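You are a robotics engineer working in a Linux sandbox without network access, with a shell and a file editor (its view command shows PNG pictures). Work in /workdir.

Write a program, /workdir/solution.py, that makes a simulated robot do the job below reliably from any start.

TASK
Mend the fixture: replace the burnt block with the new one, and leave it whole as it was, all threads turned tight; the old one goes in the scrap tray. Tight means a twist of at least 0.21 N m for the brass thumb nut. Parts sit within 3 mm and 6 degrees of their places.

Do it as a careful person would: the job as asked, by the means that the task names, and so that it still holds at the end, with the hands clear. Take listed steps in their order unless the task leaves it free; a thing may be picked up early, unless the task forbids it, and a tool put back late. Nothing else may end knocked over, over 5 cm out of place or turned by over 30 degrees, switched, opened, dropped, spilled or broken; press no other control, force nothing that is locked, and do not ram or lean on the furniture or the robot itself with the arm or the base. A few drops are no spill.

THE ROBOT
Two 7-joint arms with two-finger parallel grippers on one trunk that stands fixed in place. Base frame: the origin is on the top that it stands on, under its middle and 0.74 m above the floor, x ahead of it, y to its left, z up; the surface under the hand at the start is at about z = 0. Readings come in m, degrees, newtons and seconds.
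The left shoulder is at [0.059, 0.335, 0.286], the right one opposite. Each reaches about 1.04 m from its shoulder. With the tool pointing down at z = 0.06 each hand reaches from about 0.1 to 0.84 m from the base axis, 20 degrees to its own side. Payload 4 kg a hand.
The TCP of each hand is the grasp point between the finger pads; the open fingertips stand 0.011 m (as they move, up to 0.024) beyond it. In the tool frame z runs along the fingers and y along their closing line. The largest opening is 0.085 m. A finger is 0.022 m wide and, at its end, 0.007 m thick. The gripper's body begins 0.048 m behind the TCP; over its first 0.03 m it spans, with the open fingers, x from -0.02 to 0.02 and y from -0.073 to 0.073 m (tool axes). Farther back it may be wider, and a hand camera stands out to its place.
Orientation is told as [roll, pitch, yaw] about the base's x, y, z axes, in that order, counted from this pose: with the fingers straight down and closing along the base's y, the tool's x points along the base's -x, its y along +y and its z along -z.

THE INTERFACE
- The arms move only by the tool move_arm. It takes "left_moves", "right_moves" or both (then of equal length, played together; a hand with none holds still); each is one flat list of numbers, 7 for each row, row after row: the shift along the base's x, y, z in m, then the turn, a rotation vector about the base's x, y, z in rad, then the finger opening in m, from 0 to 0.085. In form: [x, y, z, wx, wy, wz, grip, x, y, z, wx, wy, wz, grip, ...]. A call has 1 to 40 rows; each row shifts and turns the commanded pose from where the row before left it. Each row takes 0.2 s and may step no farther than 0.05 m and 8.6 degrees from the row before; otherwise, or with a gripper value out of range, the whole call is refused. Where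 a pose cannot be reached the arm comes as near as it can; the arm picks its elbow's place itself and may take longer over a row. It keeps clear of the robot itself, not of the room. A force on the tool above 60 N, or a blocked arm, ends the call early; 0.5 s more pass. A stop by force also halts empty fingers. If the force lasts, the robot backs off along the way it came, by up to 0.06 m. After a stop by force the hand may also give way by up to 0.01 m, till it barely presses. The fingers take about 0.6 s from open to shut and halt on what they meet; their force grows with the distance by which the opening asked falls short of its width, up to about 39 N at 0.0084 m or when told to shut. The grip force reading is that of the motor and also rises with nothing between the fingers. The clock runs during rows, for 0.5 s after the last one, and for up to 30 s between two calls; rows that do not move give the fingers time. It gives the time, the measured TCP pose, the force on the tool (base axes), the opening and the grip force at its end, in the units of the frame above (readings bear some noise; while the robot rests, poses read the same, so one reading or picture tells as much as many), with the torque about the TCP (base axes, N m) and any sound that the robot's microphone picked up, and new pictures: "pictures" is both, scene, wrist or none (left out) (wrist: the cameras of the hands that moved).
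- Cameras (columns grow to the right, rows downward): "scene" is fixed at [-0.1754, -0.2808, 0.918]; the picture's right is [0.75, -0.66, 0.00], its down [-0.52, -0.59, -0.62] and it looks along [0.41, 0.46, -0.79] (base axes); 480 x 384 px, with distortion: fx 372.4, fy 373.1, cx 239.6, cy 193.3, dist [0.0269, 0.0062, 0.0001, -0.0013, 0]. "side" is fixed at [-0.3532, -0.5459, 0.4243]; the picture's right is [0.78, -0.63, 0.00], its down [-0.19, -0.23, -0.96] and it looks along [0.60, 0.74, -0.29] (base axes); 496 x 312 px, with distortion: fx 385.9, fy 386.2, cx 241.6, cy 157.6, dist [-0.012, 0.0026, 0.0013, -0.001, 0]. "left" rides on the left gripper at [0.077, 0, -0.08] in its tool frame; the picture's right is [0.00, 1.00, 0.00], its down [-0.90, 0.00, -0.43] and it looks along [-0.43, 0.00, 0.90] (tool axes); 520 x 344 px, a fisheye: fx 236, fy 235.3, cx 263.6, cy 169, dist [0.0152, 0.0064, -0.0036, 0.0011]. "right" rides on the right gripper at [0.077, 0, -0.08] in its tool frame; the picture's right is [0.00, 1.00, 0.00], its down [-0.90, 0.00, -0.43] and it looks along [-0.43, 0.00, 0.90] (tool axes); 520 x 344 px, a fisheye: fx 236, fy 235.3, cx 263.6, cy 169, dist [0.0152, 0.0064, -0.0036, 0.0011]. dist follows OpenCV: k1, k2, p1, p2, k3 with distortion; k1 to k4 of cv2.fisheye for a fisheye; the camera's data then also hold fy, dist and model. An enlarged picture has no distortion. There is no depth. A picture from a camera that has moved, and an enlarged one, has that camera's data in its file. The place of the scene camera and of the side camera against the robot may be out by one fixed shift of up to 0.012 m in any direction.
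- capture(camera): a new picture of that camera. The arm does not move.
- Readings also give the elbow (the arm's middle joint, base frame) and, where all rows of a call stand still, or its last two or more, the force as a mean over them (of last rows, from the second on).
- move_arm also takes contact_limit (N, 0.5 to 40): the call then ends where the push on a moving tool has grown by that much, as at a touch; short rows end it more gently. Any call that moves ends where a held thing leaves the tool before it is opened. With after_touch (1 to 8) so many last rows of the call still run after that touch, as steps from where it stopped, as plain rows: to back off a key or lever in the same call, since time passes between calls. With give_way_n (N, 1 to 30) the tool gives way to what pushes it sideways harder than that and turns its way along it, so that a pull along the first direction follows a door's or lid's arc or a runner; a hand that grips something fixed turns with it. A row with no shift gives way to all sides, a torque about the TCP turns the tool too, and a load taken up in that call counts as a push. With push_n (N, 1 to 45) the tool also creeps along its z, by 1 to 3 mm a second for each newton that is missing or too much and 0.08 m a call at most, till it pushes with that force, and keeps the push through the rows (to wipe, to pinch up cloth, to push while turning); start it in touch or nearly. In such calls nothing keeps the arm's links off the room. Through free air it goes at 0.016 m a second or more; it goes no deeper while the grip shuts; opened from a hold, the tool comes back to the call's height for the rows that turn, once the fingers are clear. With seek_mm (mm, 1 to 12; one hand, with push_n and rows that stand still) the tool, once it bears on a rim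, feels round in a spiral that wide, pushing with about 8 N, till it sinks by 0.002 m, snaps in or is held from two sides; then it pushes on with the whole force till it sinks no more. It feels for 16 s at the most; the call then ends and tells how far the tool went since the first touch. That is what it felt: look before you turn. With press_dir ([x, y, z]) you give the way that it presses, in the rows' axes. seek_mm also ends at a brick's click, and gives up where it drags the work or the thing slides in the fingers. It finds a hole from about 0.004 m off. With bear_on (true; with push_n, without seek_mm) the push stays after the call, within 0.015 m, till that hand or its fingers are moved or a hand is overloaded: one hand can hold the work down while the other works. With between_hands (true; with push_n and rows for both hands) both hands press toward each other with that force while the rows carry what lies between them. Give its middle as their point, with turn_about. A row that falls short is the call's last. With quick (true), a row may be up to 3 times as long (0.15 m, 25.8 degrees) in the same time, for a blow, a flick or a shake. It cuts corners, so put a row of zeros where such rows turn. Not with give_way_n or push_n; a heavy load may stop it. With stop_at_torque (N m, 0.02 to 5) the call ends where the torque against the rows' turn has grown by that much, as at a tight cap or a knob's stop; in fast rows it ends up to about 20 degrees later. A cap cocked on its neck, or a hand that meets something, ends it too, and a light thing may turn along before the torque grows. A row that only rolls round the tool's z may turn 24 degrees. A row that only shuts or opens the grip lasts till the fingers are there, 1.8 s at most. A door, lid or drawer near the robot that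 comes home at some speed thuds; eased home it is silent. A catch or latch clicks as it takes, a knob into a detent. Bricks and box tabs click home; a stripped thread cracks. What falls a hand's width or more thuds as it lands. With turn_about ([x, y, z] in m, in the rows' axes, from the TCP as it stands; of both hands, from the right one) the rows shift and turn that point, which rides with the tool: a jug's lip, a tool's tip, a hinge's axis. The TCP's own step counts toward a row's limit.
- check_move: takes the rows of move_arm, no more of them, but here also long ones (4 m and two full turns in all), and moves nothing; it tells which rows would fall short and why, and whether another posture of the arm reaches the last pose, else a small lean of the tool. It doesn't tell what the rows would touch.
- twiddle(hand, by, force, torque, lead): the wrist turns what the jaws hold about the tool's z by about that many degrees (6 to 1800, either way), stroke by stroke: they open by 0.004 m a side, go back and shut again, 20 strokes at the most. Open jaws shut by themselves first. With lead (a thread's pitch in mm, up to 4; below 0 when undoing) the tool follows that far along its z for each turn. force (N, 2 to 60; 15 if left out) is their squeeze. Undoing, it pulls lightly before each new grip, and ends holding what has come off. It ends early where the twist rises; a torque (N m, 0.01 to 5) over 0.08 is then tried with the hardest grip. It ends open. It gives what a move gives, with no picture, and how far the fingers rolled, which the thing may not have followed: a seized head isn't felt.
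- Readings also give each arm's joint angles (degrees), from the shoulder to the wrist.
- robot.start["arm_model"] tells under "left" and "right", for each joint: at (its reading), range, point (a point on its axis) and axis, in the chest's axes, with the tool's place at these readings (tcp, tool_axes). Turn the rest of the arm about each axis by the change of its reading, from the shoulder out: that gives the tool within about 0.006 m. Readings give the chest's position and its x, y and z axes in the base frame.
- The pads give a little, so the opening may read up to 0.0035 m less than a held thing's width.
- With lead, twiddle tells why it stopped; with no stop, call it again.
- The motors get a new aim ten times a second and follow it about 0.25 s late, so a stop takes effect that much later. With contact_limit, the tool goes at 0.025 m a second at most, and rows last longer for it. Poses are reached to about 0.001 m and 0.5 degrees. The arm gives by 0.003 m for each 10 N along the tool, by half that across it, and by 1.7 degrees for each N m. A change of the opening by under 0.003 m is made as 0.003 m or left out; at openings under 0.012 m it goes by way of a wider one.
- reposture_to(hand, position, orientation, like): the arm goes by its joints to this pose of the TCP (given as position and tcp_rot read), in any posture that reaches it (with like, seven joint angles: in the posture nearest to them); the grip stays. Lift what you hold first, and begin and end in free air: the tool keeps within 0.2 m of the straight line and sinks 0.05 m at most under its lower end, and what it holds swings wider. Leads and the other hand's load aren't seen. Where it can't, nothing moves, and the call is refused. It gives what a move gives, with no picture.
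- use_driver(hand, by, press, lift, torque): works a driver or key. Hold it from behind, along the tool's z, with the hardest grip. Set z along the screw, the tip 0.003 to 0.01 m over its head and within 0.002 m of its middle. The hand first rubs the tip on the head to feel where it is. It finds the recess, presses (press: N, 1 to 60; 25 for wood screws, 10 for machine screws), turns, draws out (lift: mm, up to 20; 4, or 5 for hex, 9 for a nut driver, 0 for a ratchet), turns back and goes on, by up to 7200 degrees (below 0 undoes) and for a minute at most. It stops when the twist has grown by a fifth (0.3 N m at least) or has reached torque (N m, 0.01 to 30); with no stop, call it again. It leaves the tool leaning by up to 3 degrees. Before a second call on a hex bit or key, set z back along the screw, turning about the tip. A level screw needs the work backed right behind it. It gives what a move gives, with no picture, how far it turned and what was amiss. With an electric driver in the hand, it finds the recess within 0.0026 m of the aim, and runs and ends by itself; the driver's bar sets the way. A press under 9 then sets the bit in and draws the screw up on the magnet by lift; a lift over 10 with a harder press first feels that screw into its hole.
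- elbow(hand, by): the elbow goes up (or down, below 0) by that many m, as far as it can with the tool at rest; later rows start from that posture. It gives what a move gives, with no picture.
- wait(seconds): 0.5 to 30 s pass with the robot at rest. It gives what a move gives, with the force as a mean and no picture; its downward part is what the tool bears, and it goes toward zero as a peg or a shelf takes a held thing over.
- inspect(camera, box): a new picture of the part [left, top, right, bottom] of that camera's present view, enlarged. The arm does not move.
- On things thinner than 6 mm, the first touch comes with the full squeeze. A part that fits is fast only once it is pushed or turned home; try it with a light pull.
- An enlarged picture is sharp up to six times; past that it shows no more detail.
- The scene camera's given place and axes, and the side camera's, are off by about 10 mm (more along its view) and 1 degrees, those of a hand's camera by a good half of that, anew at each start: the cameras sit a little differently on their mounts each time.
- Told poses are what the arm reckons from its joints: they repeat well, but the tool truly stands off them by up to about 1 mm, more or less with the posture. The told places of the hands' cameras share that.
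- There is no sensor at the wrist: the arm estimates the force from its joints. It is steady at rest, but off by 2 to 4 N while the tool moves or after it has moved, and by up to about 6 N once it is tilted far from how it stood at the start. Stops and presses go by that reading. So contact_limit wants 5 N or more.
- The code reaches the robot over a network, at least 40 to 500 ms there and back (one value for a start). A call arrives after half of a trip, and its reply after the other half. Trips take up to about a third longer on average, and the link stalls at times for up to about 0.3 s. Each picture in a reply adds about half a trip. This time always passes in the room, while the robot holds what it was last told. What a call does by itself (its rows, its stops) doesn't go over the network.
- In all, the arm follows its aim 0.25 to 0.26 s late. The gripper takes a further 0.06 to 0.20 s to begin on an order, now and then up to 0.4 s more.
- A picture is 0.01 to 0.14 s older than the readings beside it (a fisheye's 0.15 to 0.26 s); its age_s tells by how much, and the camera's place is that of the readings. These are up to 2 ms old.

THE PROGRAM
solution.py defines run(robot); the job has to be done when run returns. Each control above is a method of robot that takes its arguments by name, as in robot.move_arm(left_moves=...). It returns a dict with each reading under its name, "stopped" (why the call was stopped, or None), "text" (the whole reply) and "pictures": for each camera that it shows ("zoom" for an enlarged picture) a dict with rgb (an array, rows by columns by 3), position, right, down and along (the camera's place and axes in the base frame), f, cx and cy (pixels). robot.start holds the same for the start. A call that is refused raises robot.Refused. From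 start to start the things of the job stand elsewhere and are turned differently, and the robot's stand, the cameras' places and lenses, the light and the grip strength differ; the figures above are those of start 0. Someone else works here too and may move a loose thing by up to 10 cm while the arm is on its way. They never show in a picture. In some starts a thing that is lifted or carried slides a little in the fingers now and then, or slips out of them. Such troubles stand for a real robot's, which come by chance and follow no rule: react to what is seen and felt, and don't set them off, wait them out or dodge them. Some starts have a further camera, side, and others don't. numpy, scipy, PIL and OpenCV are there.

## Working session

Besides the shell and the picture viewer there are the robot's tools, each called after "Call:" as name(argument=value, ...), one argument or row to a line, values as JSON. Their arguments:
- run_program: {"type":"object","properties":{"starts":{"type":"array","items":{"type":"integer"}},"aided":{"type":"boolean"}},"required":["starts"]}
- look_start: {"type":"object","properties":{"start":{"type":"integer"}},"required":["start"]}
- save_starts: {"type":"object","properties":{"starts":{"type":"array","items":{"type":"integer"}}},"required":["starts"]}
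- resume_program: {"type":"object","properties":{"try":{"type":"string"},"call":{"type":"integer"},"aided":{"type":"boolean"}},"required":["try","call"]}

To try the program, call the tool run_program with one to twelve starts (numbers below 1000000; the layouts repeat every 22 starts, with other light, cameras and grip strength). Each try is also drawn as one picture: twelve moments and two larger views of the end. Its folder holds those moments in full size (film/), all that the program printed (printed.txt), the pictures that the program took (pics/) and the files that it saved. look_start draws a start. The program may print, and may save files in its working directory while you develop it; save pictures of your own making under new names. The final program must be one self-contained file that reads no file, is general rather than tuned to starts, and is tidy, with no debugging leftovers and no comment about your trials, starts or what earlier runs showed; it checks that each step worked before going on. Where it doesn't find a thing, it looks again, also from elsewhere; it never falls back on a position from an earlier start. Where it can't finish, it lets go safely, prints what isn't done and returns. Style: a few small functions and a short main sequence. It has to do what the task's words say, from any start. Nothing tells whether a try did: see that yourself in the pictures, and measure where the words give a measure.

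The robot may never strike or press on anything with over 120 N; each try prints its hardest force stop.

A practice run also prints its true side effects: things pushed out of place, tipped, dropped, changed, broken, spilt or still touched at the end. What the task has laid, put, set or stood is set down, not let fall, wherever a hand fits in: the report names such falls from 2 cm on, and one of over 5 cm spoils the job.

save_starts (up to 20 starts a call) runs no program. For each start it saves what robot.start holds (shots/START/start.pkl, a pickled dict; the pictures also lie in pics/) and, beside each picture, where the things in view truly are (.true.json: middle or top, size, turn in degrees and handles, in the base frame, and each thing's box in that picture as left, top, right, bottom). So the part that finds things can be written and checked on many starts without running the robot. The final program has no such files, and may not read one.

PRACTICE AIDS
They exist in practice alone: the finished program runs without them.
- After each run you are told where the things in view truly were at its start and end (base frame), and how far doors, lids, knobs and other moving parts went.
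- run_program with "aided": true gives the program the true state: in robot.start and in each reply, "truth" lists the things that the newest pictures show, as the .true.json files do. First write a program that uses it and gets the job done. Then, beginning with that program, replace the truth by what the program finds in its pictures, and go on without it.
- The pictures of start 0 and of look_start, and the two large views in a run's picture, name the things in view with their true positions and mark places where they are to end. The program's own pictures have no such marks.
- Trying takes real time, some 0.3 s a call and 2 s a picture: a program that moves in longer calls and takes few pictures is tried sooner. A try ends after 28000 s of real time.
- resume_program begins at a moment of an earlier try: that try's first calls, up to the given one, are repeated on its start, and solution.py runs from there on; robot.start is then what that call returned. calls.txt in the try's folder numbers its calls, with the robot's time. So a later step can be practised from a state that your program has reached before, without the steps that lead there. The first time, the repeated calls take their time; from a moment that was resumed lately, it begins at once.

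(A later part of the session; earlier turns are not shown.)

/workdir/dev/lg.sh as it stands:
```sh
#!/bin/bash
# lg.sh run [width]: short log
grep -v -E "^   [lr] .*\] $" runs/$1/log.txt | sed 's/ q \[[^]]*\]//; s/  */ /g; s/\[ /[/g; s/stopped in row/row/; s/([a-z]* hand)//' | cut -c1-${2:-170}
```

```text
start 133: the program ran to its end; ended at 1784 s after 819 calls; force stops 0; side effects: none; picture: runs/033_start133/film.png
truly, at the start (base frame, m): fixture base middle [0.212, -0.045, 0.071], turned -87.0 degrees; new block middle [0.022, -0.139, 0.015], turned 172.0 degrees; blue nest plate middle [0.212, -0.045, 0.083], turned -87.0 degrees; black spacer middle [0.208, 0.03, 0.1], turned -87.0 degrees; black spacer middle [0.217, -0.12, 0.1], turned -87.0 degrees; press bar middle [0.212, -0.045, 0.112], turned -87.0 degrees; brass thumb nut middle [0.208, 0.03, 0.133], turned -87.0 degrees; brass thumb nut middle [0.217, -0.12, 0.133], turned -87.0 degrees; burnt block middle [0.212, -0.045, 0.067], turned -87.0 degrees; scrap tray top [0.235, -0.31, 0.004], turned -90.0 degrees; third left small parts cabinet drawer middle [0.565, -0.054, 0.412], slid to 0.0 (shut 0.0, open 0.125); bottom left small parts cabinet drawer middle [0.565, -0.054, 0.339], slid to 0.0 (shut 0.0, open 0.125); third right small parts cabinet drawer middle [0.565, -0.346, 0.412], slid to 0.0 (shut 0.0, open 0.125); third third small parts cabinet drawer middle [0.565, -0.248, 0.412], slid to 0.0 (shut 0.0, open 0.125); second left small parts cabinet drawer middle [0.565, -0.054, 0.485], slid to 0.0 (shut 0.0, open 0.125); bottom right small parts cabinet drawer middle [0.565, -0.346, 0.339], slid to 0.0 (shut 0.0, open 0.125)
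truly, at the end (base frame, m): fixture base middle [0.212, -0.045, 0.071], turned -87.0 degrees; new block middle [0.022, -0.139, 0.015], turned 172.0 degrees; blue nest plate middle [0.212, -0.045, 0.083], turned -87.0 degrees; black spacer middle [0.208, 0.03, 0.1], turned -87.0 degrees; black spacer middle [0.216, -0.12, 0.1], turned -87.0 degrees; press bar middle [0.212, -0.045, 0.112], turned -87.0 degrees; brass thumb nut middle [0.208, 0.03, 0.133], turned -54.0 degrees; brass thumb nut middle [0.31, -0.182, 0.008], turned 134.0 degrees; burnt block middle [0.212, -0.045, 0.067], turned -87.0 degrees; scrap tray top [0.235, -0.31, 0.004], turned -90.0 degrees; top right small parts cabinet drawer middle [0.565, -0.346, 0.558], slid to 0.0 (shut 0.0, open 0.125); top third small parts cabinet drawer middle [0.565, -0.248, 0.558], slid to 0.0 (shut 0.0, open 0.125); second right small parts cabinet drawer middle [0.565, -0.346, 0.485], slid to 0.0 (shut 0.0, open 0.125); second third small parts cabinet drawer middle [0.565, -0.248, 0.485], slid to 0.0 (shut 0.0, open 0.125); top second small parts cabinet drawer middle [0.565, -0.151, 0.558], slid to 0.0 (shut 0.0, open 0.125); second second small parts cabinet drawer middle [0.565, -0.151, 0.485], slid to 0.0 (shut 0.0, open 0.125)
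truly, parts that move: third left small parts cabinet drawer slides from 0 (shut) to 125 (open) mm: 0 at the start, 0 to 0 on the way, 0 at the end; bottom left small parts cabinet drawer slides from 0 (shut) to 125 (open) mm: 0 at the start, 0 to 0 on the way, 0 at the end; third right small parts cabinet drawer slides from 0 (shut) to 125 (open) mm: 0 at the start, 0 to 0 on the way, 0 at the end; third third small parts cabinet drawer slides from 0 (shut) to 125 (open) mm: 0 at the start, 0 to 0 on the way, 0 at the end; second left small parts cabinet drawer slides from 0 (shut) to 125 (open) mm: 0 at the start, 0 to 0 on the way, 0 at the end; bottom right small parts cabinet drawer slides from 0 (shut) to 125 (open) mm: 0 at the start, 0 to 0 on the way, 0 at the end; bottom third small parts cabinet drawer slides from 0 (shut) to 125 (open) mm: 0 at the start, 0 to 0 on the way, 0 at the end; second right small parts cabinet drawer slides from 0 (shut) to 125 (open) mm: 0 at the start, 0 to 0 on the way, 0 at the end
DROP thumb nut put [0.2105 0.2244 0.0438]
t 1784.0 troubles 15 ['forced', 'the arm was stopped on its way', 'the fingers missed the thumb nut', 'the hand met something', 'there is no clear way']

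start 137: the program ran to its end; ended at 2444 s after 1120 calls; force stops 0; side effects: none; picture: runs/033_start137/film.png
truly, at the start (base frame, m): fixture base middle [0.243, 0.041, 0.071], turned -105.0 degrees; new block middle [0.022, -0.127, 0.015], turned 79.0 degrees; blue nest plate middle [0.243, 0.041, 0.083], turned -105.0 degrees; black spacer middle [0.262, 0.113, 0.1], turned -105.0 degrees; black spacer middle [0.223, -0.031, 0.1], turned -105.0 degrees; press bar middle [0.243, 0.041, 0.112], turned -105.0 degrees; brass thumb nut middle [0.262, 0.113, 0.133], turned -105.0 degrees; brass thumb nut middle [0.223, -0.031, 0.133], turned -105.0 degrees; burnt block middle [0.243, 0.041, 0.067], turned -105.0 degrees; scrap tray top [0.235, -0.21, 0.004], turned -90.0 degrees; third third small parts cabinet drawer middle [0.565, -0.149, 0.412], slid to 0.0 (shut 0.0, open 0.125); bottom third small parts cabinet drawer middle [0.565, -0.149, 0.339], slid to 0.0 (shut 0.0, open 0.125); third left small parts cabinet drawer middle [0.565, 0.045, 0.412], slid to 0.0 (shut 0.0, open 0.125); third second small parts cabinet drawer middle [0.565, -0.052, 0.412], slid to 0.0 (shut 0.0, open 0.125); second third small parts cabinet drawer middle [0.565, -0.149, 0.485], slid to 0.0 (shut 0.0, open 0.125); second left small parts cabinet drawer middle [0.565, 0.045, 0.485], slid to 0.0 (shut 0.0, open 0.125)
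truly, at the end (base frame, m): fixture base middle [0.243, 0.041, 0.071], turned -105.0 degrees; new block middle [0.022, -0.127, 0.015], turned 79.0 degrees; blue nest plate middle [0.243, 0.041, 0.083], turned -105.0 degrees; black spacer middle [0.262, 0.113, 0.1], turned -105.0 degrees; black spacer middle [0.223, -0.031, 0.1], turned -105.0 degrees; press bar middle [0.243, 0.041, 0.112], turned -105.0 degrees; brass thumb nut middle [0.262, 0.113, 0.133], turned -105.0 degrees; brass thumb nut middle [0.333, 0.101, 0.013], turned 90.0 degrees; burnt block middle [0.243, 0.041, 0.067], turned -105.0 degrees; scrap tray top [0.235, -0.21, 0.004], turned -90.0 degrees; top right small parts cabinet drawer middle [0.565, -0.246, 0.558], slid to 0.0 (shut 0.0, open 0.125); second right small parts cabinet drawer middle [0.565, -0.246, 0.485], slid to 0.0 (shut 0.0, open 0.125); top third small parts cabinet drawer middle [0.565, -0.149, 0.558], slid to 0.0 (shut 0.0, open 0.125); second third small parts cabinet drawer middle [0.565, -0.149, 0.485], slid to 0.0 (shut 0.0, open 0.125); third right small parts cabinet drawer middle [0.565, -0.246, 0.412], slid to 0.0 (shut 0.0, open 0.125); top second small parts cabinet drawer middle [0.565, -0.052, 0.558], slid to 0.0 (shut 0.0, open 0.125)
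truly, parts that move: third third small parts cabinet drawer slides from 0 (shut) to 125 (open) mm: 0 at the start, 0 to 0 on the way, 0 at the end; bottom third small parts cabinet drawer slides from 0 (shut) to 125 (open) mm: 0 at the start, 0 to 0 on the way, 0 at the end; third left small parts cabinet drawer slides from 0 (shut) to 125 (open) mm: 0 at the start, 0 to 0 on the way, 0 at the end; third second small parts cabinet drawer slides from 0 (shut) to 125 (open) mm: 0 at the start, 0 to 0 on the way, 0 at the end; second third small parts cabinet drawer slides from 0 (shut) to 125 (open) mm: 0 at the start, 0 to 0 on the way, 0 at the end; second left small parts cabinet drawer slides from 0 (shut) to 125 (open) mm: 0 at the start, 0 to 0 on the way, 0 at the end; bottom second small parts cabinet drawer slides from 0 (shut) to 125 (open) mm: 0 at the start, 0 to 0 on the way, 0 at the end; third right small parts cabinet drawer slides from 0 (shut) to 125 (open) mm: 0 at the start, 0 to 0 on the way, 0 at the end
t 2443.9 troubles 33 ['forced', 'the fingers missed the thumb nut', 'the thumb nut does not rest wher', 'the thumb nut is not to be seen', 'there is no clear way']

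start 138: the program ran to its end; ended at 1729 s after 901 calls; force stops 0; side effects: none; picture: runs/033_start138/film.png
truly, at the start (base frame, m): fixture base middle [0.187, 0.057, 0.071], turned -93.0 degrees; new block middle [-0.038, -0.107, 0.015], turned 103.0 degrees; blue nest plate middle [0.187, 0.057, 0.083], turned -93.0 degrees; black spacer middle [0.191, 0.131, 0.1], turned -93.0 degrees; black spacer middle [0.183, -0.018, 0.1], turned -93.0 degrees; press bar middle [0.187, 0.057, 0.112], turned -93.0 degrees; brass thumb nut middle [0.191, 0.131, 0.133], turned -93.0 degrees; brass thumb nut middle [0.183, -0.018, 0.133], turned -93.0 degrees; burnt block middle [0.187, 0.057, 0.067], turned -93.0 degrees; scrap tray top [0.146, -0.187, 0.004], turned -94.0 degrees; bottom second small parts cabinet drawer middle [0.515, -0.101, 0.339], slid to 0.0 (shut 0.0, open 0.125); third second small parts cabinet drawer middle [0.515, -0.101, 0.412], slid to 0.0 (shut 0.0, open 0.125); bottom third small parts cabinet drawer middle [0.515, -0.198, 0.339], slid to 0.0 (shut 0.0, open 0.125); third third small parts cabinet drawer middle [0.515, -0.198, 0.412], slid to 0.0 (shut 0.0, open 0.125); bottom left small parts cabinet drawer middle [0.515, -0.004, 0.339], slid to 0.0 (shut 0.0, open 0.125); third left small parts cabinet drawer middle [0.515, -0.004, 0.412], slid to 0.0 (shut 0.0, open 0.125)
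truly, at the end (base frame, m): fixture base middle [0.187, 0.057, 0.071], turned -93.0 degrees; new block middle [-0.038, -0.107, 0.015], turned 103.0 degrees; blue nest plate middle [0.187, 0.057, 0.083], turned -93.0 degrees; black spacer middle [0.191, 0.131, 0.1], turned -93.0 degrees; black spacer middle [0.183, -0.018, 0.1], turned -93.0 degrees; press bar middle [0.187, 0.057, 0.112], turned -93.0 degrees; brass thumb nut middle [0.191, 0.131, 0.133], turned -93.0 degrees; brass thumb nut middle [0.258, 0.24, 0.008], turned -134.0 degrees; burnt block middle [0.187, 0.057, 0.067], turned -93.0 degrees; scrap tray top [0.146, -0.187, 0.004], turned -94.0 degrees; top right small parts cabinet drawer middle [0.515, -0.295, 0.558], slid to 0.0 (shut 0.0, open 0.125); top third small parts cabinet drawer middle [0.515, -0.198, 0.558], slid to 0.0 (shut 0.0, open 0.125); second right small parts cabinet drawer middle [0.515, -0.295, 0.485], slid to 0.0 (shut 0.0, open 0.125); second third small parts cabinet drawer middle [0.515, -0.198, 0.485], slid to 0.0 (shut 0.0, open 0.125); top second small parts cabinet drawer middle [0.515, -0.101, 0.558], slid to 0.0 (shut 0.0, open 0.125); third right small parts cabinet drawer middle [0.515, -0.295, 0.412], slid to 0.0 (shut 0.0, open 0.125)
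truly, parts that move: bottom second small parts cabinet drawer slides from 0 (shut) to 125 (open) mm: 0 at the start, 0 to 0 on the way, 0 at the end; third second small parts cabinet drawer slides from 0 (shut) to 125 (open) mm: 0 at the start, 0 to 0 on the way, 0 at the end; bottom third small parts cabinet drawer slides from 0 (shut) to 125 (open) mm: 0 at the start, 0 to 0 on the way, 0 at the end; third third small parts cabinet drawer slides from 0 (shut) to 125 (open) mm: 0 at the start, 0 to 0 on the way, 0 at the end; bottom left small parts cabinet drawer slides from 0 (shut) to 125 (open) mm: 0 at the start, 0 to 0 on the way, 0 at the end; third left small parts cabinet drawer slides from 0 (shut) to 125 (open) mm: 0 at the start, 0 to 0 on the way, 0 at the end; second right small parts cabinet drawer slides from 0 (shut) to 125 (open) mm: 0 at the start, 0 to 0 on the way, 0 at the end; third right small parts cabinet drawer slides from 0 (shut) to 125 (open) mm: 0 at the start, 0 to 0 on the way, 0 at the end
t 1728.7 troubles 17 ['forced', 'the fingers missed the thumb nut', 'the hand met something', 'the thumb nut does not rest wher', 'there is no way to move the thum']

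start 139: the program ran to its end; ended at 2458 s after 1218 calls; force stops 0; side effects: none; picture: runs/033_start139/film.png
truly, at the start (base frame, m): fixture base middle [0.255, 0.046, 0.071], turned -89.0 degrees; new block middle [-0.006, -0.158, 0.015], turned 99.0 degrees; blue nest plate middle [0.255, 0.046, 0.083], turned -89.0 degrees; black spacer middle [0.254, 0.121, 0.1], turned -89.0 degrees; black spacer middle [0.257, -0.029, 0.1], turned -89.0 degrees; press bar middle [0.255, 0.046, 0.112], turned -89.0 degrees; brass thumb nut middle [0.254, 0.121, 0.133], turned -89.0 degrees; brass thumb nut middle [0.257, -0.029, 0.133], turned -89.0 degrees; burnt block middle [0.255, 0.046, 0.067], turned -89.0 degrees; scrap tray top [0.235, -0.31, 0.004], turned -90.0 degrees; bottom second small parts cabinet drawer middle [0.565, -0.152, 0.339], slid to 0.0 (shut 0.0, open 0.125); third second small parts cabinet drawer middle [0.565, -0.152, 0.412], slid to 0.0 (shut 0.0, open 0.125); bottom left small parts cabinet drawer middle [0.565, -0.055, 0.339], slid to 0.0 (shut 0.0, open 0.125); bottom third small parts cabinet drawer middle [0.565, -0.249, 0.339], slid to 0.0 (shut 0.0, open 0.125); third left small parts cabinet drawer middle [0.565, -0.055, 0.412], slid to 0.0 (shut 0.0, open 0.125); third third small parts cabinet drawer middle [0.565, -0.249, 0.412], slid to 0.0 (shut 0.0, open 0.125)
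truly, at the end (base frame, m): fixture base middle [0.256, 0.046, 0.071], turned -89.0 degrees; new block middle [-0.006, -0.158, 0.015], turned 99.0 degrees; blue nest plate middle [0.256, 0.046, 0.083], turned -89.0 degrees; black spacer middle [0.254, 0.121, 0.1], turned -89.0 degrees; black spacer middle [0.257, -0.029, 0.1], turned -89.0 degrees; press bar middle [0.256, 0.046, 0.112], turned -89.0 degrees; brass thumb nut middle [0.384, 0.12, 0.008], turned 118.0 degrees; brass thumb nut middle [0.336, 0.041, 0.008], turned -50.0 degrees; burnt block middle [0.256, 0.046, 0.067], turned -89.0 degrees; scrap tray top [0.235, -0.31, 0.004], turned -90.0 degrees; top right small parts cabinet drawer middle [0.565, -0.346, 0.558], slid to 0.0 (shut 0.0, open 0.125); top third small parts cabinet drawer middle [0.565, -0.249, 0.558], slid to 0.0 (shut 0.0, open 0.125); second right small parts cabinet drawer middle [0.565, -0.346, 0.485], slid to 0.0 (shut 0.0, open 0.125); second third small parts cabinet drawer middle [0.565, -0.249, 0.485], slid to 0.0 (shut 0.0, open 0.125); top second small parts cabinet drawer middle [0.565, -0.152, 0.558], slid to 0.0 (shut 0.0, open 0.125); second second small parts cabinet drawer middle [0.565, -0.152, 0.485], slid to 0.0 (shut 0.0, open 0.125)
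truly, parts that move: bottom second small parts cabinet drawer slides from 0 (shut) to 125 (open) mm: 0 at the start, 0 to 0 on the way, 0 at the end; third second small parts cabinet drawer slides from 0 (shut) to 125 (open) mm: 0 at the start, 0 to 0 on the way, 0 at the end; bottom left small parts cabinet drawer slides from 0 (shut) to 125 (open) mm: 0 at the start, 0 to 0 on the way, 0 at the end; bottom third small parts cabinet drawer slides from 0 (shut) to 125 (open) mm: 0 at the start, 0 to 0 on the way, 0 at the end; third left small parts cabinet drawer slides from 0 (shut) to 125 (open) mm: 0 at the start, 0 to 0 on the way, 0 at the end; third third small parts cabinet drawer slides from 0 (shut) to 125 (open) mm: 0 at the start, 0 to 0 on the way, 0 at the end; second right small parts cabinet drawer slides from 0 (shut) to 125 (open) mm: 0 at the start, 0 to 0 on the way, 0 at the end; third right small parts cabinet drawer slides from 0 (shut) to 125 (open) mm: 0 at the start, 0 to 0 on the way, 0 at the end
t 2457.7 troubles 50 ['forced', 'the hand met something', 'the thumb nut is not to be seen', 'there is no clear way', 'there is no way to move the thum']

start 140: the program ran to its end; ended at 1734 s after 842 calls; force stops 0; side effects: none; picture: runs/033_start140/film.png
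truly, at the start (base frame, m): fixture base middle [0.234, -0.033, 0.071], turned -95.0 degrees; new block middle [-0.005, -0.223, 0.015], turned -71.0 degrees; blue nest plate middle [0.234, -0.033, 0.083], turned -95.0 degrees; black spacer middle [0.241, 0.042, 0.1], turned -95.0 degrees; black spacer middle [0.227, -0.108, 0.1], turned -95.0 degrees; press bar middle [0.234, -0.033, 0.112], turned -95.0 degrees; brass thumb nut middle [0.241, 0.042, 0.133], turned -95.0 degrees; brass thumb nut middle [0.227, -0.108, 0.133], turned -95.0 degrees; burnt block middle [0.234, -0.033, 0.067], turned -95.0 degrees; scrap tray top [0.235, -0.31, 0.004], turned -90.0 degrees; third left small parts cabinet drawer middle [0.565, -0.055, 0.412], slid to 0.0 (shut 0.0, open 0.125); bottom third small parts cabinet drawer middle [0.565, -0.249, 0.339], slid to 0.0 (shut 0.0, open 0.125); bottom left small parts cabinet drawer middle [0.565, -0.055, 0.339], slid to 0.0 (shut 0.0, open 0.125); bottom right small parts cabinet drawer middle [0.565, -0.346, 0.339], slid to 0.0 (shut 0.0, open 0.125); third third small parts cabinet drawer middle [0.565, -0.249, 0.412], slid to 0.0 (shut 0.0, open 0.125); second left small parts cabinet drawer middle [0.565, -0.055, 0.485], slid to 0.0 (shut 0.0, open 0.125)
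truly, at the end (base frame, m): fixture base middle [0.234, -0.033, 0.071], turned -95.0 degrees; new block middle [-0.005, -0.223, 0.015], turned -71.0 degrees; blue nest plate middle [0.234, -0.033, 0.083], turned -95.0 degrees; black spacer middle [0.241, 0.042, 0.1], turned -95.0 degrees; black spacer middle [0.227, -0.108, 0.1], turned -95.0 degrees; press bar middle [0.234, -0.033, 0.112], turned -95.0 degrees; brass thumb nut middle [0.238, 0.255, 0.008], turned -164.0 degrees; brass thumb nut middle [0.313, -0.032, 0.008], turned -147.0 degrees; burnt block middle [0.234, -0.033, 0.067], turned -95.0 degrees; scrap tray top [0.235, -0.31, 0.004], turned -90.0 degrees; top right small parts cabinet drawer middle [0.565, -0.346, 0.558], slid to 0.0 (shut 0.0, open 0.125); top third small parts cabinet drawer middle [0.565, -0.249, 0.558], slid to 0.0 (shut 0.0, open 0.125); second right small parts cabinet drawer middle [0.565, -0.346, 0.485], slid to 0.0 (shut 0.0, open 0.125); second third small parts cabinet drawer middle [0.565, -0.249, 0.485], slid to 0.0 (shut 0.0, open 0.125); top second small parts cabinet drawer middle [0.565, -0.152, 0.558], slid to 0.0 (shut 0.0, open 0.125); second second small parts cabinet drawer middle [0.565, -0.152, 0.485], slid to 0.0 (shut 0.0, open 0.125)
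truly, parts that move: third left small parts cabinet drawer slides from 0 (shut) to 125 (open) mm: 0 at the start, 0 to 0 on the way, 0 at the end; bottom third small parts cabinet drawer slides from 0 (shut) to 125 (open) mm: 0 at the start, 0 to 0 on the way, 0 at the end; bottom left small parts cabinet drawer slides from 0 (shut) to 125 (open) mm: 0 at the start, 0 to 0 on the way, 0 at the end; bottom right small parts cabinet drawer slides from 0 (shut) to 125 (open) mm: 0 at the start, 0 to 0 on the way, 0 at the end; third third small parts cabinet drawer slides from 0 (shut) to 125 (open) mm: 0 at the start, 0 to 0 on the way, 0 at the end; second left small parts cabinet drawer slides from 0 (shut) to 125 (open) mm: 0 at the start, 0 to 0 on the way, 0 at the end; third right small parts cabinet drawer slides from 0 (shut) to 125 (open) mm: 0 at the start, 0 to 0 on the way, 0 at the end; bottom second small parts cabinet drawer slides from 0 (shut) to 125 (open) mm: 0 at the start, 0 to 0 on the way, 0 at the end
t 1734.2 troubles 29 ['forced', 'the thumb nut is not to be seen', 'there is no clear way', 'there is no way to move the thum']

start 142: the program ran to its end; ended at 2674 s after 1400 calls; force stops 0; side effects: none; picture: runs/033_start142/film.png
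truly, at the start (base frame, m): fixture base middle [0.202, -0.086, 0.071], turned 107.0 degrees; new block middle [-0.012, -0.132, 0.015], turned 168.0 degrees; blue nest plate middle [0.202, -0.086, 0.083], turned 107.0 degrees; black spacer middle [0.225, -0.158, 0.1], turned 107.0 degrees; black spacer middle [0.18, -0.014, 0.1], turned 107.0 degrees; press bar middle [0.202, -0.086, 0.112], turned 107.0 degrees; brass thumb nut middle [0.225, -0.158, 0.133], turned 107.0 degrees; brass thumb nut middle [0.18, -0.014, 0.133], turned 107.0 degrees; burnt block middle [0.202, -0.086, 0.067], turned 107.0 degrees; scrap tray top [0.015, 0.16, 0.004], turned 90.0 degrees
truly, at the end (base frame, m): fixture base middle [0.202, -0.086, 0.071], turned 107.0 degrees; new block middle [-0.012, -0.132, 0.015], turned 168.0 degrees; blue nest plate middle [0.202, -0.086, 0.083], turned 107.0 degrees; black spacer middle [0.224, -0.158, 0.1], turned 107.0 degrees; black spacer middle [0.18, -0.014, 0.1], turned 107.0 degrees; press bar middle [0.202, -0.086, 0.112], turned 107.0 degrees; brass thumb nut middle [0.31, -0.163, 0.008], turned 171.0 degrees; brass thumb nut middle [0.18, -0.014, 0.133], turned 103.0 degrees; burnt block middle [0.202, -0.086, 0.067], turned 107.0 degrees; scrap tray top [0.015, 0.16, 0.004], turned 90.0 degrees
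t 2674.2 troubles 34 ['forced', 'the hand met something', 'there is no way to move the thum']

start 144: the program ran to its end; ended at 2484 s after 1251 calls; force stops 0; side effects: none; picture: runs/033_start144/film.png
truly, at the start (base frame, m): fixture base middle [0.196, 0.114, 0.071], turned -101.0 degrees; new block middle [0.011, -0.134, 0.015], turned 63.0 degrees; blue nest plate middle [0.196, 0.114, 0.083], turned -101.0 degrees; black spacer middle [0.21, 0.188, 0.1], turned -101.0 degrees; black spacer middle [0.182, 0.04, 0.1], turned -101.0 degrees; press bar middle [0.196, 0.114, 0.112], turned -101.0 degrees; brass thumb nut middle [0.21, 0.188, 0.133], turned -101.0 degrees; brass thumb nut middle [0.182, 0.04, 0.133], turned -101.0 degrees; burnt block middle [0.196, 0.114, 0.067], turned -101.0 degrees; scrap tray top [0.185, -0.16, 0.004], turned -90.0 degrees; bottom second small parts cabinet drawer middle [0.515, -0.001, 0.339], slid to 0.0 (shut 0.0, open 0.125); bottom third small parts cabinet drawer middle [0.515, -0.098, 0.339], slid to 0.0 (shut 0.0, open 0.125); third second small parts cabinet drawer middle [0.515, -0.001, 0.412], slid to 0.0 (shut 0.0, open 0.125); bottom left small parts cabinet drawer middle [0.515, 0.096, 0.339], slid to 0.0 (shut 0.0, open 0.125); third third small parts cabinet drawer middle [0.515, -0.098, 0.412], slid to 0.0 (shut 0.0, open 0.125); third left small parts cabinet drawer middle [0.515, 0.096, 0.412], slid to 0.0 (shut 0.0, open 0.125)
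truly, at the end (base frame, m): fixture base middle [0.196, 0.114, 0.071], turned -101.0 degrees; new block middle [0.011, -0.134, 0.015], turned 63.0 degrees; blue nest plate middle [0.196, 0.114, 0.083], turned -101.0 degrees; black spacer middle [0.21, 0.188, 0.1], turned -101.0 degrees; black spacer middle [0.182, 0.04, 0.1], turned -101.0 degrees; press bar middle [0.196, 0.113, 0.112], turned -101.0 degrees; brass thumb nut middle [0.21, 0.188, 0.133], turned -106.0 degrees; brass thumb nut middle [0.282, 0.177, 0.008], turned -83.0 degrees; burnt block middle [0.196, 0.114, 0.067], turned -101.0 degrees; scrap tray top [0.185, -0.159, 0.004], turned -90.0 degrees; top right small parts cabinet drawer middle [0.515, -0.195, 0.558], slid to 0.0 (shut 0.0, open 0.125); second right small parts cabinet drawer middle [0.515, -0.195, 0.485], slid to 0.0 (shut 0.0, open 0.125); top third small parts cabinet drawer middle [0.515, -0.098, 0.558], slid to 0.0 (shut 0.0, open 0.125); top left small parts cabinet drawer middle [0.515, 0.096, 0.558], slid to 0.0 (shut 0.0, open 0.125); third right small parts cabinet drawer middle [0.515, -0.195, 0.412], slid to 0.0 (shut 0.0, open 0.125); second third small parts cabinet drawer middle [0.515, -0.098, 0.485], slid to 0.0 (shut 0.0, open 0.125)
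truly, parts that move: bottom second small parts cabinet drawer slides from 0 (shut) to 125 (open) mm: 0 at the start, 0 to 0 on the way, 0 at the end; bottom third small parts cabinet drawer slides from 0 (shut) to 125 (open) mm: 0 at the start, 0 to 0 on the way, 0 at the end; third second small parts cabinet drawer slides from 0 (shut) to 125 (open) mm: 0 at the start, 0 to 0 on the way, 0 at the end; bottom left small parts cabinet drawer slides from 0 (shut) to 125 (open) mm: 0 at the start, 0 to 0 on the way, 0 at the end; third third small parts cabinet drawer slides from 0 (shut) to 125 (open) mm: 0 at the start, 0 to 0 on the way, 0 at the end; third left small parts cabinet drawer slides from 0 (shut) to 125 (open) mm: 0 at the start, 0 to 0 on the way, 0 at the end; second right small parts cabinet drawer slides from 0 (shut) to 125 (open) mm: 0 at the start, 0 to 0 on the way, 0 at the end; third right small parts cabinet drawer slides from 0 (shut) to 125 (open) mm: 0 at the start, 0 to 0 on the way, 0 at the end
DROP thumb nut pick [0.2592 0.0281 0.0563]
t 2484.1 troubles 36 ['forced', 'the fingers missed the thumb nut', 'the hand met something', 'the thumb nut did not come away', 'the thumb nut does not rest wher']

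start 146: the program ran to its end; ended at 2253 s after 979 calls; force stops 0; side effects: none; picture: runs/033_start146/film.png
truly, at the start (base frame, m): fixture base middle [0.252, 0.059, 0.071], turned -77.0 degrees; new block middle [0.059, -0.139, 0.015], turned 133.0 degrees; blue nest plate middle [0.252, 0.059, 0.083], turned -77.0 degrees; black spacer middle [0.234, 0.132, 0.1], turned -77.0 degrees; black spacer middle [0.269, -0.014, 0.1], turned -77.0 degrees; press bar middle [0.252, 0.059, 0.112], turned -77.0 degrees; brass thumb nut middle [0.234, 0.132, 0.133], turned -77.0 degrees; brass thumb nut middle [0.269, -0.014, 0.133], turned -77.0 degrees; burnt block middle [0.252, 0.059, 0.067], turned -77.0 degrees; scrap tray top [0.235, -0.31, 0.004], turned -90.0 degrees; third second small parts cabinet drawer middle [0.565, -0.151, 0.412], slid to 0.0 (shut 0.0, open 0.125); third third small parts cabinet drawer middle [0.565, -0.248, 0.412], slid to 0.0 (shut 0.0, open 0.125); bottom second small parts cabinet drawer middle [0.565, -0.151, 0.339], slid to 0.0 (shut 0.0, open 0.125); bottom third small parts cabinet drawer middle [0.565, -0.248, 0.339], slid to 0.0 (shut 0.0, open 0.125); second second small parts cabinet drawer middle [0.565, -0.151, 0.485], slid to 0.0 (shut 0.0, open 0.125); second third small parts cabinet drawer middle [0.565, -0.248, 0.485], slid to 0.0 (shut 0.0, open 0.125)
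truly, at the end (base frame, m): fixture base middle [0.252, 0.059, 0.071], turned -77.0 degrees; new block middle [0.059, -0.139, 0.015], turned 133.0 degrees; blue nest plate middle [0.252, 0.059, 0.083], turned -77.0 degrees; black spacer middle [0.234, 0.132, 0.1], turned -77.0 degrees; black spacer middle [0.269, -0.014, 0.1], turned -76.0 degrees; press bar middle [0.252, 0.059, 0.112], turned -76.0 degrees; brass thumb nut middle [0.234, 0.132, 0.133], turned -77.0 degrees; brass thumb nut middle [0.35, 0.04, 0.013], turned 46.0 degrees; burnt block middle [0.252, 0.059, 0.067], turned -77.0 degrees; scrap tray top [0.235, -0.31, 0.004], turned -90.0 degrees; top right small parts cabinet drawer middle [0.565, -0.346, 0.558], slid to 0.0 (shut 0.0, open 0.125); top third small parts cabinet drawer middle [0.565, -0.248, 0.558], slid to 0.0 (shut 0.0, open 0.125); second right small parts cabinet drawer middle [0.565, -0.346, 0.485], slid to 0.0 (shut 0.0, open 0.125); second third small parts cabinet drawer middle [0.565, -0.248, 0.485], slid to 0.0 (shut 0.0, open 0.125); top second small parts cabinet drawer middle [0.565, -0.151, 0.558], slid to 0.0 (shut 0.0, open 0.125); second second small parts cabinet drawer middle [0.565, -0.151, 0.485], slid to 0.0 (shut 0.0, open 0.125)
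truly, parts that move: third second small parts cabinet drawer slides from 0 (shut) to 125 (open) mm: 0 at the start, 0 to 0 on the way, 0 at the end; third third small parts cabinet drawer slides from 0 (shut) to 125 (open) mm: 0 at the start, 0 to 0 on the way, 0 at the end; bottom second small parts cabinet drawer slides from 0 (shut) to 125 (open) mm: 0 at the start, 0 to 0 on the way, 0 at the end; bottom third small parts cabinet drawer slides from 0 (shut) to 125 (open) mm: 0 at the start, 0 to 0 on the way, 0 at the end; second second small parts cabinet drawer slides from 0 (shut) to 125 (open) mm: 0 at the start, 0 to 0 on the way, 0 at the end; second third small parts cabinet drawer slides from 0 (shut) to 125 (open) mm: 0 at the start, 0 to 0 on the way, 0 at the end; second right small parts cabinet drawer slides from 0 (shut) to 125 (open) mm: 0 at the start, 0 to 0 on the way, 0 at the end; third right small parts cabinet drawer slides from 0 (shut) to 125 (open) mm: 0 at the start, 0 to 0 on the way, 0 at the end
DROP thumb nut put [ 0.3096 -0.487   0.2179]
t 2253.1 troubles 28 ['forced', 'the hand met something', 'the thumb nut is not where it wa', 'there is no way to move the thum']

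start 149: the program ran to its end; ended at 1754 s after 972 calls; force stops 0; side effects: none; picture: runs/033_start149/film.png
truly, at the start (base frame, m): fixture base middle [0.216, 0.128, 0.071], turned -109.0 degrees; new block middle [0.077, -0.214, 0.015], turned -135.0 degrees; blue nest plate middle [0.216, 0.128, 0.083], turned -109.0 degrees; black spacer middle [0.24, 0.199, 0.1], turned -109.0 degrees; black spacer middle [0.192, 0.057, 0.1], turned -109.0 degrees; press bar middle [0.216, 0.128, 0.112], turned -109.0 degrees; brass thumb nut middle [0.24, 0.199, 0.133], turned -109.0 degrees; brass thumb nut middle [0.192, 0.057, 0.133], turned -109.0 degrees; burnt block middle [0.216, 0.128, 0.067], turned -109.0 degrees; scrap tray top [0.235, -0.21, 0.004], turned -90.0 degrees; third second small parts cabinet drawer middle [0.565, -0.052, 0.412], slid to 0.0 (shut 0.0, open 0.125); third left small parts cabinet drawer middle [0.565, 0.045, 0.412], slid to 0.0 (shut 0.0, open 0.125); bottom second small parts cabinet drawer middle [0.565, -0.052, 0.339], slid to 0.0 (shut 0.0, open 0.125); bottom left small parts cabinet drawer middle [0.565, 0.045, 0.339], slid to 0.0 (shut 0.0, open 0.125); second second small parts cabinet drawer middle [0.565, -0.052, 0.485], slid to 0.0 (shut 0.0, open 0.125); second left small parts cabinet drawer middle [0.565, 0.045, 0.485], slid to 0.0 (shut 0.0, open 0.125)
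truly, at the end (base frame, m): fixture base middle [0.216, 0.128, 0.071], turned -109.0 degrees; new block middle [0.077, -0.214, 0.015], turned -135.0 degrees; blue nest plate middle [0.216, 0.128, 0.083], turned -109.0 degrees; black spacer middle [0.24, 0.199, 0.1], turned -109.0 degrees; black spacer middle [0.192, 0.057, 0.1], turned -109.0 degrees; press bar middle [0.216, 0.128, 0.112], turned -109.0 degrees; brass thumb nut middle [0.24, 0.199, 0.133], turned -109.0 degrees; brass thumb nut middle [0.257, 0.291, 0.008], turned 108.0 degrees; burnt block middle [0.216, 0.128, 0.067], turned -109.0 degrees; scrap tray top [0.235, -0.21, 0.004], turned -90.0 degrees; top right small parts cabinet drawer middle [0.565, -0.246, 0.558], slid to 0.0 (shut 0.0, open 0.125); second right small parts cabinet drawer middle [0.565, -0.246, 0.485], slid to 0.0 (shut 0.0, open 0.125); top third small parts cabinet drawer middle [0.565, -0.149, 0.558], slid to 0.0 (shut 0.0, open 0.125); second third small parts cabinet drawer middle [0.565, -0.149, 0.485], slid to 0.0 (shut 0.0, open 0.125); third right small parts cabinet drawer middle [0.565, -0.246, 0.412], slid to 0.0 (shut 0.0, open 0.125); top second small parts cabinet drawer middle [0.565, -0.052, 0.558], slid to 0.0 (shut 0.0, open 0.125)
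truly, parts that move: third second small parts cabinet drawer slides from 0 (shut) to 125 (open) mm: 0 at the start, 0 to 0 on the way, 0 at the end; third left small parts cabinet drawer slides from 0 (shut) to 125 (open) mm: 0 at the start, 0 to 0 on the way, 0 at the end; bottom second small parts cabinet drawer slides from 0 (shut) to 125 (open) mm: 0 at the start, 0 to 0 on the way, 0 at the end; bottom left small parts cabinet drawer slides from 0 (shut) to 125 (open) mm: 0 at the start, 0 to 0 on the way, 0 at the end; second second small parts cabinet drawer slides from 0 (shut) to 125 (open) mm: 0 at the start, 0 to 0 on the way, 0 at the end; second left small parts cabinet drawer slides from 0 (shut) to 125 (open) mm: 0 at the start, 0 to 0 on the way, 0 at the end; second right small parts cabinet drawer slides from 0 (shut) to 125 (open) mm: 0 at the start, 0 to 0 on the way, 0 at the end; third right small parts cabinet drawer slides from 0 (shut) to 125 (open) mm: 0 at the start, 0 to 0 on the way, 0 at the end
DROP thumb nut bring [0.2832 0.2876 0.0636]
DROP thumb nut bring [0.2756 0.2898 0.04  ]
DROP thumb nut bring [0.2965 0.2557 0.1151]
DROP thumb nut bring [0.2826 0.288  0.1077]
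t 1753.9 troubles 20 ['forced', 'the arm was stopped on its way', 'the fingers missed the thumb nut', 'the thumb nut does not rest wher', 'there is no clear way']
```

```bash
cd /workdir; for r in runs/033_*; do echo ${r: -3}; grep ^OUT $r/log.txt | sed 's/ e \[[^]]*\]//g; s/END.*//; s/  */ /g; s/e is no way to mov/noway/g; s/e is no clear way/noclear/g; s/hand met something/met/g; s/does not rest whe/rest/g; s/fingers missed the/miss/g; s/is not to be seen/unseen/g'"; s/'//g" | cut -c4-150; done
```

```text
130
 ok caution 1 481 | [248 185 8] lean 180 tilt 180 | [] 
 ok caution 1 164 | [279 92 8] lean 0 tilt 0 | [] 
 ok caution 1 120 | [282 155 8] lean 0 tilt 0 | [] 
 ok caution 1 127 | [286 75 8] lean 0 tilt 0 | [] 
 ok caution 1 115 | [279 41 8] lean 0 tilt 0 | [] 
 ok caution 1 167 | [266 110 8] lean 0 tilt 0 | [met, met, met] 
 ok caution 1 272 | [265 -9 8] lean 180 tilt 180 | [ rest] 
 ok caution 1 142 | [213 -2 8] lean 0 tilt 0 | [] 
 ok caution 1 318 | [261 9 8] lean 180 tilt 180 | [ rest] 
131
 ok caution 1 229 | None | [noclear] 
 ok caution 1 35 | None | [noclear] 
 ok caution 1 37 | None | [noclear] 
 ok caution 1 37 | None | [noclear] 
 ok caution 1 36 | None | [noclear] 
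 ok caution 1 32 | None | [noclear] 
 ok caution 1 35 | None | [noclear] 
 ok caution 1 34 | None | [noclear] 
 ok caution 1 32 | None | [noclear] 
 ok caution 1 32 | None | [noclear] 
 ok caution 1 38 | None | [noclear] 
 ok caution 1 36 | None | [noclear] 
 ok caution 1 34 | None | [noclear] 
 ok caution 1 32 | None | [noclear] 
 ok caution 1 36 | None | [noclear] 
 ok caution 1 32 | None | [noclear] 
 ok caution 1 32 | None | [noclear] 
 ok caution 1 32 | None | [noclear] 
 ok caution 1 32 | None | [noclear] 
 ok caution 1 36 | None | [noclear] 
 ok caution 1 36 | None | [noclear] 
 ok caution 1 34 | None | [noclear] 
 ok caution 1 33 | None | [noclear] 
 ok caution 1 32 | None | [noclear] 
 ok caution 1 32 | None | [noclear] 
 ok caution 1 34 | None | [noclear] 
 ok caution 1 36 | None | [noclear] 
 ok caution 1 34 | None | [noclear] 
 ok caution 1 33 | None | [noclear] 
 ok caution 1 38 | None | [noclear] 
 ok caution 1 36 | None | [noclear] 
 ok caution 1 32 | None | [noclear] 
 ok caution 1 39 | None | [noclear] 
 ok caution 1 35 | None | [noclear] 
 ok caution 1 32 | None | [noclear] 
 ok caution 1 35 | None | [noclear] 
 ok caution 1 33 | None | [noclear] 
 ok caution 1 32 | None | [noclear] 
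 ok caution 1 34 | None | [noclear] 
 ok caution 1 34 | None | [noclear] 
 ok caution 1 32 | None | [noclear] 
 ok caution 1 34 | None | [noclear] 
132
 ok caution 0.5 674 | [337 168 8] lean 180 tilt 180 | [noway, miss,  rest] 
 ok caution 1 105 | [308 172 8] lean 0 tilt 0 | [] 
 ok caution 1 463 | [264 155 15] lean 89 tilt 90 | [noway,  rest,  rest] 
 ok caution 1 30 | None | [noclear] 
 ok caution 0.5 161 | [331 226 8] lean 0 tilt 0 | [noway] 
 ok caution 1 210 | [301 180 8] lean 0 tilt 0 | [miss] 
133
 ok caution 1 310 | [308 24 8] lean 0 tilt 0 | [] 
 ok caution 1 201 | [315 12 8] lean 0 tilt 0 | [met, met, met] 
 ok caution 0.5 297 | [343 7 8] lean 180 tilt 180 | [noway, miss] 
 ok caution 1 48 | None | [noclear] 
 ok caution 0.5 529 | [295 49 8] lean 180 tilt 180 | [noway, arm was stopped on] 
 ok caution 1 139 | [309 -69 8] lean 0 tilt 0 | [] 
 ok caution 1 41 | None | [noclear] 
 ok caution 1 135 | [320 -86 8] lean 0 tilt 0 | [] 
137
 ok caution 1 200 | None | [noclear] 
 ok caution 0.5 724 | [319 29 16] lean 139 tilt 42 | [noway, noway, miss, noway,  rest] 
 ok caution 1 44 | None | [noclear] 
 ok caution 1 35 | None | [noclear] 
 FAIL caution 0.5 1356 | [334 101 13] lean 90 tilt 90 | [noway, noway, noway,  unseen, noway, noway, noway] 
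138
 ok caution 0.5 415 | [284 1 8] lean 0 tilt 0 | [miss, noway, met] 
 ok caution 1 239 | [321 -34 18] lean 150 tilt 0 | [ rest] 
 ok caution 0.5 184 | [287 34 8] lean 0 tilt 0 | [noway] 
 ok caution 0.5 166 | [263 -6 8] lean 0 tilt 0 | [noway] 
 ok caution 1 177 | [292 -61 13] lean 90 tilt 90 | [] 
 ok caution 1 139 | [283 -15 8] lean 0 tilt 0 | [] 
 ok caution 0.5 213 | [274 74 8] lean 0 tilt 0 | [noway, met, met] 
 ok caution 1 113 | [286 30 8] lean 0 tilt 0 | [] 
139
 FAIL caution 0.5 1143 | [336 42 8] lean 180 tilt 180 | [noway, met, noway, met, noway, noway, noway] 
 ok caution 1 185 | None | [noclear] 
 ok caution 1 41 | None | [noclear] 
 ok caution 1 27 | None | [noclear] 
 FAIL caution 0.5 988 | [384 121 8] lean 0 tilt 0 | [ unseen, noway,  unseen, noway,  unseen, noway,  unseen] 
140
 ok caution 1 182 | None | [noclear] 
 ok caution 0.5 162 | [ 304 -132 8] lean 0 tilt 0 | [noway] 
 FAIL caution 0.5 1106 | [315 -33 8] lean 0 tilt 0 | [noway, noway, noway, noway, noway, noway, noway] 
 ok caution 1 184 | None | [noclear] 
 ok caution 1 26 | None | [noclear] 
142
 ok caution 0.5 518 | [283 -17 8] lean 180 tilt 180 | [noway] 
 ok caution 1 228 | [264 21 8] lean 0 tilt 0 | [noway, met] 
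 ok caution 0.5 322 | [247 21 8] lean 180 tilt 180 | [noway] 
 ok caution 1 130 | [256 71 8] lean 0 tilt 0 | [] 
 ok caution 0.5 317 | [297 -35 8] lean 180 tilt 180 | [noway] 
 FAIL caution 0.5 1087 | [ 310 -162 8] lean 180 tilt 180 | [noway, noway, noway, noway, noway, noway, noway] 
144
 ok caution 1 529 | [254 42 15] lean 94 tilt 90 | [ did not come away,  rest] 
 ok caution 0.5 251 | [274 66 8] lean 0 tilt 0 | [met, met, met, met, noway] 
 ok caution 1 269 | [266 -66 8] lean 180 tilt 180 | [ rest] 
 ok caution 1 125 | [268 3 8] lean 0 tilt 0 | [] 
 FAIL caution 0.5 1227 | [283 180 18] lean 165 tilt 0 | [noway, noway, met, met, met, noway, miss] 
146
 ok caution 0.5 535 | [361 122 8] lean 180 tilt 44 | [noway, noway, met] 
 FAIL caution 0.5 1635 | [ 252 -184 8] lean 0 tilt 0 | [ed, noway, noway, noway, noway, noway, noway] 
149
 ok caution 1 198 | None | [noclear] 
 ok caution 1 175 | [278 297 8] lean 0 tilt 0 | [arm was stopped on, miss] 
 ok caution 1 108 | [317 27 8] lean 0 tilt 0 | [] 
 ok caution 1 40 | None | [noclear] 
 ok caution 1 101 | [277 290 8] lean 0 tilt 0 | [arm was stopped on] 
 ok caution 1 122 | [319 38 8] lean 0 tilt 0 | [] 
 ok caution 1 37 | None | [noclear] 
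 ok caution 1 34 | None | [noclear] 
 ok caution 1 32 | None | [noclear] 
 ok caution 1 110 | [321 25 8] lean 0 tilt 0 | [] 
 ok caution 1 34 | None | [noclear] 
 ok caution 1 247 | [342 282 8] lean 180 tilt 180 | [arm was stopped on,  rest] 
 ok caution 1 122 | [310 31 8] lean 0 tilt 0 | [] 
 ok caution 1 30 | None | [noclear] 
 ok caution 1 32 | None | [noclear] 
 ok caution 1 112 | [321 58 8] lean 0 tilt 0 | [] 
 ok caution 1 30 | None | [noclear] 
 ok caution 1 101 | [274 290 8] lean 0 tilt 0 | [arm was stopped on] 
```

```bash
cd /workdir; for s in 130 133 138 139 142 144 146; do echo == $s; dev/lg.sh 033_start$s 200 | grep -B1 -E "TROUBLE the hand met" | grep -v "^--" | paste - - | sed 's/T -*[0-9.]* o/o/; s/row.*TROUBLE the hand met something | thumb nut//; s/ e \[.*//' | cut -c1-130 | head -7; done
```

```text
== 130
 r 622 1182.4 [265.4 112.2 55.9] [-1.1 13.1 172.8] F [1.8 0.3 -0.1] o 42.3 0.0  [265 110 8] lean 0
 r 632 1195.9 [265.6 111.5 56.4] [-1.1 13.5 170.5] F [1.4 0.3 1.1] o 42.3 0.1  [265 110 8] lean 0
 r 642 1209.3 [267.6 111.6 56.4] [-1.4 13.6 169.1] F [0.7 0.6 1.1] o 42.3 0.1  [265 110 8] lean 0
== 133
 r 191 508.1 [310.6 15.1 32.9] [-0.3 14.8 140. ] F [1.3 3.5 1.6] o 42.8 0.6  [314 12 8] lean 0
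 r 200 524.2 [312.3 15.2 32.7] [0.2 14.9 123. ] F [2.2 0.7 0.5] o 41.6 0.2  [315 12 8] lean 0
 r 211 543.4 [307.3 16.7 32.7] [0. 15. 146.3] F [0.2 0.1 -0.4] o 42.8 0.4  [315 12 8] lean 0
== 138
 r 187 451.8 [287.1 70.1 32.9] [0.1 15. 139.3] F [-0.1 0. 1.3] o 42.1 0.1  [289 69 8] lean 0
 r 792 1546.2 [273. 73.6 68. ] [-0.1 -0.4 -143.1] F [-0.5 -1.8 1.5] o 42.5 0.1  [273 74 8] lean 0
 r 804 1563.3 [267.7 72. 56.3] [-0.4 13.6 172.3] F [-1.2 -0.6 -0.9] o 42.5 0.2  [273 74 8] lean 0
== 139
 l 144 370.9 [335.4 41. 57.8] [0.2 14.4 -174.1] F [2.5 3.2 2.6] o 42.4 0.0  [335 41 8] lean 180
 l 179 437.5 [335. 44.6 56.8] [0.5 13.4 -172.1] F [-0.4 3.4 2.3] o 42.8 0.0  [335 41 8] lean 180
 l 381 835.8 [335.5 44.4 56.9] [0.3 13.6 -178.8] F [-0.4 3.9 1.8] o 41.6 0.0  [335 41 8] lean 180
== 142
 r 376 774.7 [268.9 30.1 48.3] [-0.3 0.2 13.3] F [-0.5 0.8 -0.2] o 42.5 0.0  [263 22 8] lean 0
== 144
 r 325 710.3 [267.4 65.7 56.9] [-0.6 13.5 163. ] F [0.5 -0.1 1.1] o 42.0 0.0  [273 66 8] lean 0
 r 335 724.2 [272.3 71.9 56.5] [-0.2 13.4 167.1] F [0.8 0.6 1.7] o 42.0 0.1  [273 66 8] lean 0
 r 345 738.7 [272.7 73.2 56.2] [-0.7 13. 145.9] F [-0.3 0.3 1.3] o 42.0 0.1  [273 66 8] lean 0
 r 350 749.0 [271.8 65.9 58.3] [-0.1 15.1 163.9] F [-0.5 0.1 2.4] o 42.0 0.0  [273 66 8] lean 0
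 r 740 1452.2 [285.3 182.5 65.9] [-0.3 7.9 166. ] F [0.3 0.1 0.4] o 41.6 0.1  [284 180 16] lean 174
 r 750 1468.5 [285.2 184.9 67. ] [0.1 9. -176.8] F [-0.3 0.2 2.9] o 41.6 0.0  [284 181 16] lean 174
 r 760 1485.3 [284.7 179.9 66.7] [2.2 9.1 155.5] F [0.2 -0.4 2.2] o 41.6 0.0  [284 180 16] lean 174
== 146
 r 205 520.9 [309.6 -487. 217.9] [-0.6 45. -90.3] F [-1.1 -0.9 1.4] o 16.8 0.0  [309 -467 204] lean 105
```

```bash
cd /workdir; grep -B7 -m1 -E "TROUBLE the hand met" runs/033_start130/log.txt | cut -c1-330; grep -B3 -m1 -E "TROUBLE the hand met" runs/033_start133/log.txt | cut -c1-330; grep -E "^plan.*from" runs/033_start130/log.txt | sed -n 12,17p | cut -c1-150
```

```text
refit locate 1 thumb nut [265 109   8] lean 0 e [-0.3  1.9  0. ] tilt 0 by [-0.3 -0.6  0. ] seen 0.82
   r 617 1177.7 [264.3 109.6  57.4] [ -0.5  14.3 171.5] F [ 2.2 -0.6  8.1] T 0.28 o 42.3 0.1 q [ 77  40   5 102  18  37 -96] 
   r 618 1178.7 [264.2 109.6  57.3] [ -0.5  14.2 171.5] F [ 2.1 -0.2  7.7] T 0.27 o 42.3 0.0 q [ 77  40   5 102  18  37 -96] 
   r 619 1179.8 [264.7 110.   57.6] [ -0.5  14.5 171.9] F [ 0.6 -0.7 12.2] T 0.24 o 42.3 0.1 q [ 77  40   5 102  19  37 -96] 
   r 620 1180.8 [264.5 109.7  57.2] [ -0.2  14.2 171.9] F [ 0.2 -2.  14.4] T 0.36 o 42.3 0.0 q [ 77  41   5 102  18  37 -96] 
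refit locate 1 thumb nut [265 110   8] lean 0 e [-0.   1.1  0. ] tilt 0 by [-0.3  0.8  0. ] seen 0.92
   r 622 1182.4 [265.4 112.2  55.9] [ -1.1  13.1 172.8] F [ 1.8  0.3 -0.1] T 0.03 o 42.3 0.0 q [ 75  40   4 102  18  36 -94] stopped in row 1 (right hand): CONTACT
TROUBLE the hand met something | thumb nut [265 110   8] lean 0 e [-0.   1.1  0. ] tilt 0
   r 189 505.0 [309.3  11.5  54.6] [   0.    15.  -179.1] F [-0.3  0.9 -1.4] T -0.27 o 42.4 0.1 q [ 70  34  10 119  22  21 -82] 
refit locate 1 thumb nut [314  12   8] lean 0 e [-0.4  0.1  0. ] tilt 0 by [0.2 0.1 0. ] seen 0.78
   r 191 508.1 [310.6  15.1  32.9] [ -0.3  14.8 140. ] F [1.3 3.5 1.6] T -0.25 o 42.8 0.6 q [  76   42   17  109    6   34 -108] stopped in row 6 (right hand): CONTACT
TROUBLE the hand met something | thumb nut [314  12   8] lean 0 e [-0.4  0.1  0. ] tilt 0
plan 808 right from [ 0.29  0.18  0.03  0.    0.   -0.2 ] to [ 0.29  0.2   0.03  0.    0.   -0.  ]
plan 810 right from [0.28 0.04 0.03 0.   0.   0.21] to [ 0.29  0.18  0.03  0.    0.   -0.39]
plan 808 right from [ 0.29  0.18  0.03  0.    0.   -0.4 ] to [ 0.29  0.2   0.03  0.    0.   -0.39]
plan 810 right from [ 0.27  0.11  0.04  0.    0.26 -3.14] to [0.27 0.2  0.04 0.   0.26 3.14]
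plan 810 right from [0.27 0.11 0.03 0.   0.26 3.05] to [0.28 0.2  0.03 0.   0.26 3.14]
plan 810 right from [0.27 0.11 0.03 0.   0.26 3.04] to [0.28 0.2  0.03 0.   0.26 3.14]
```

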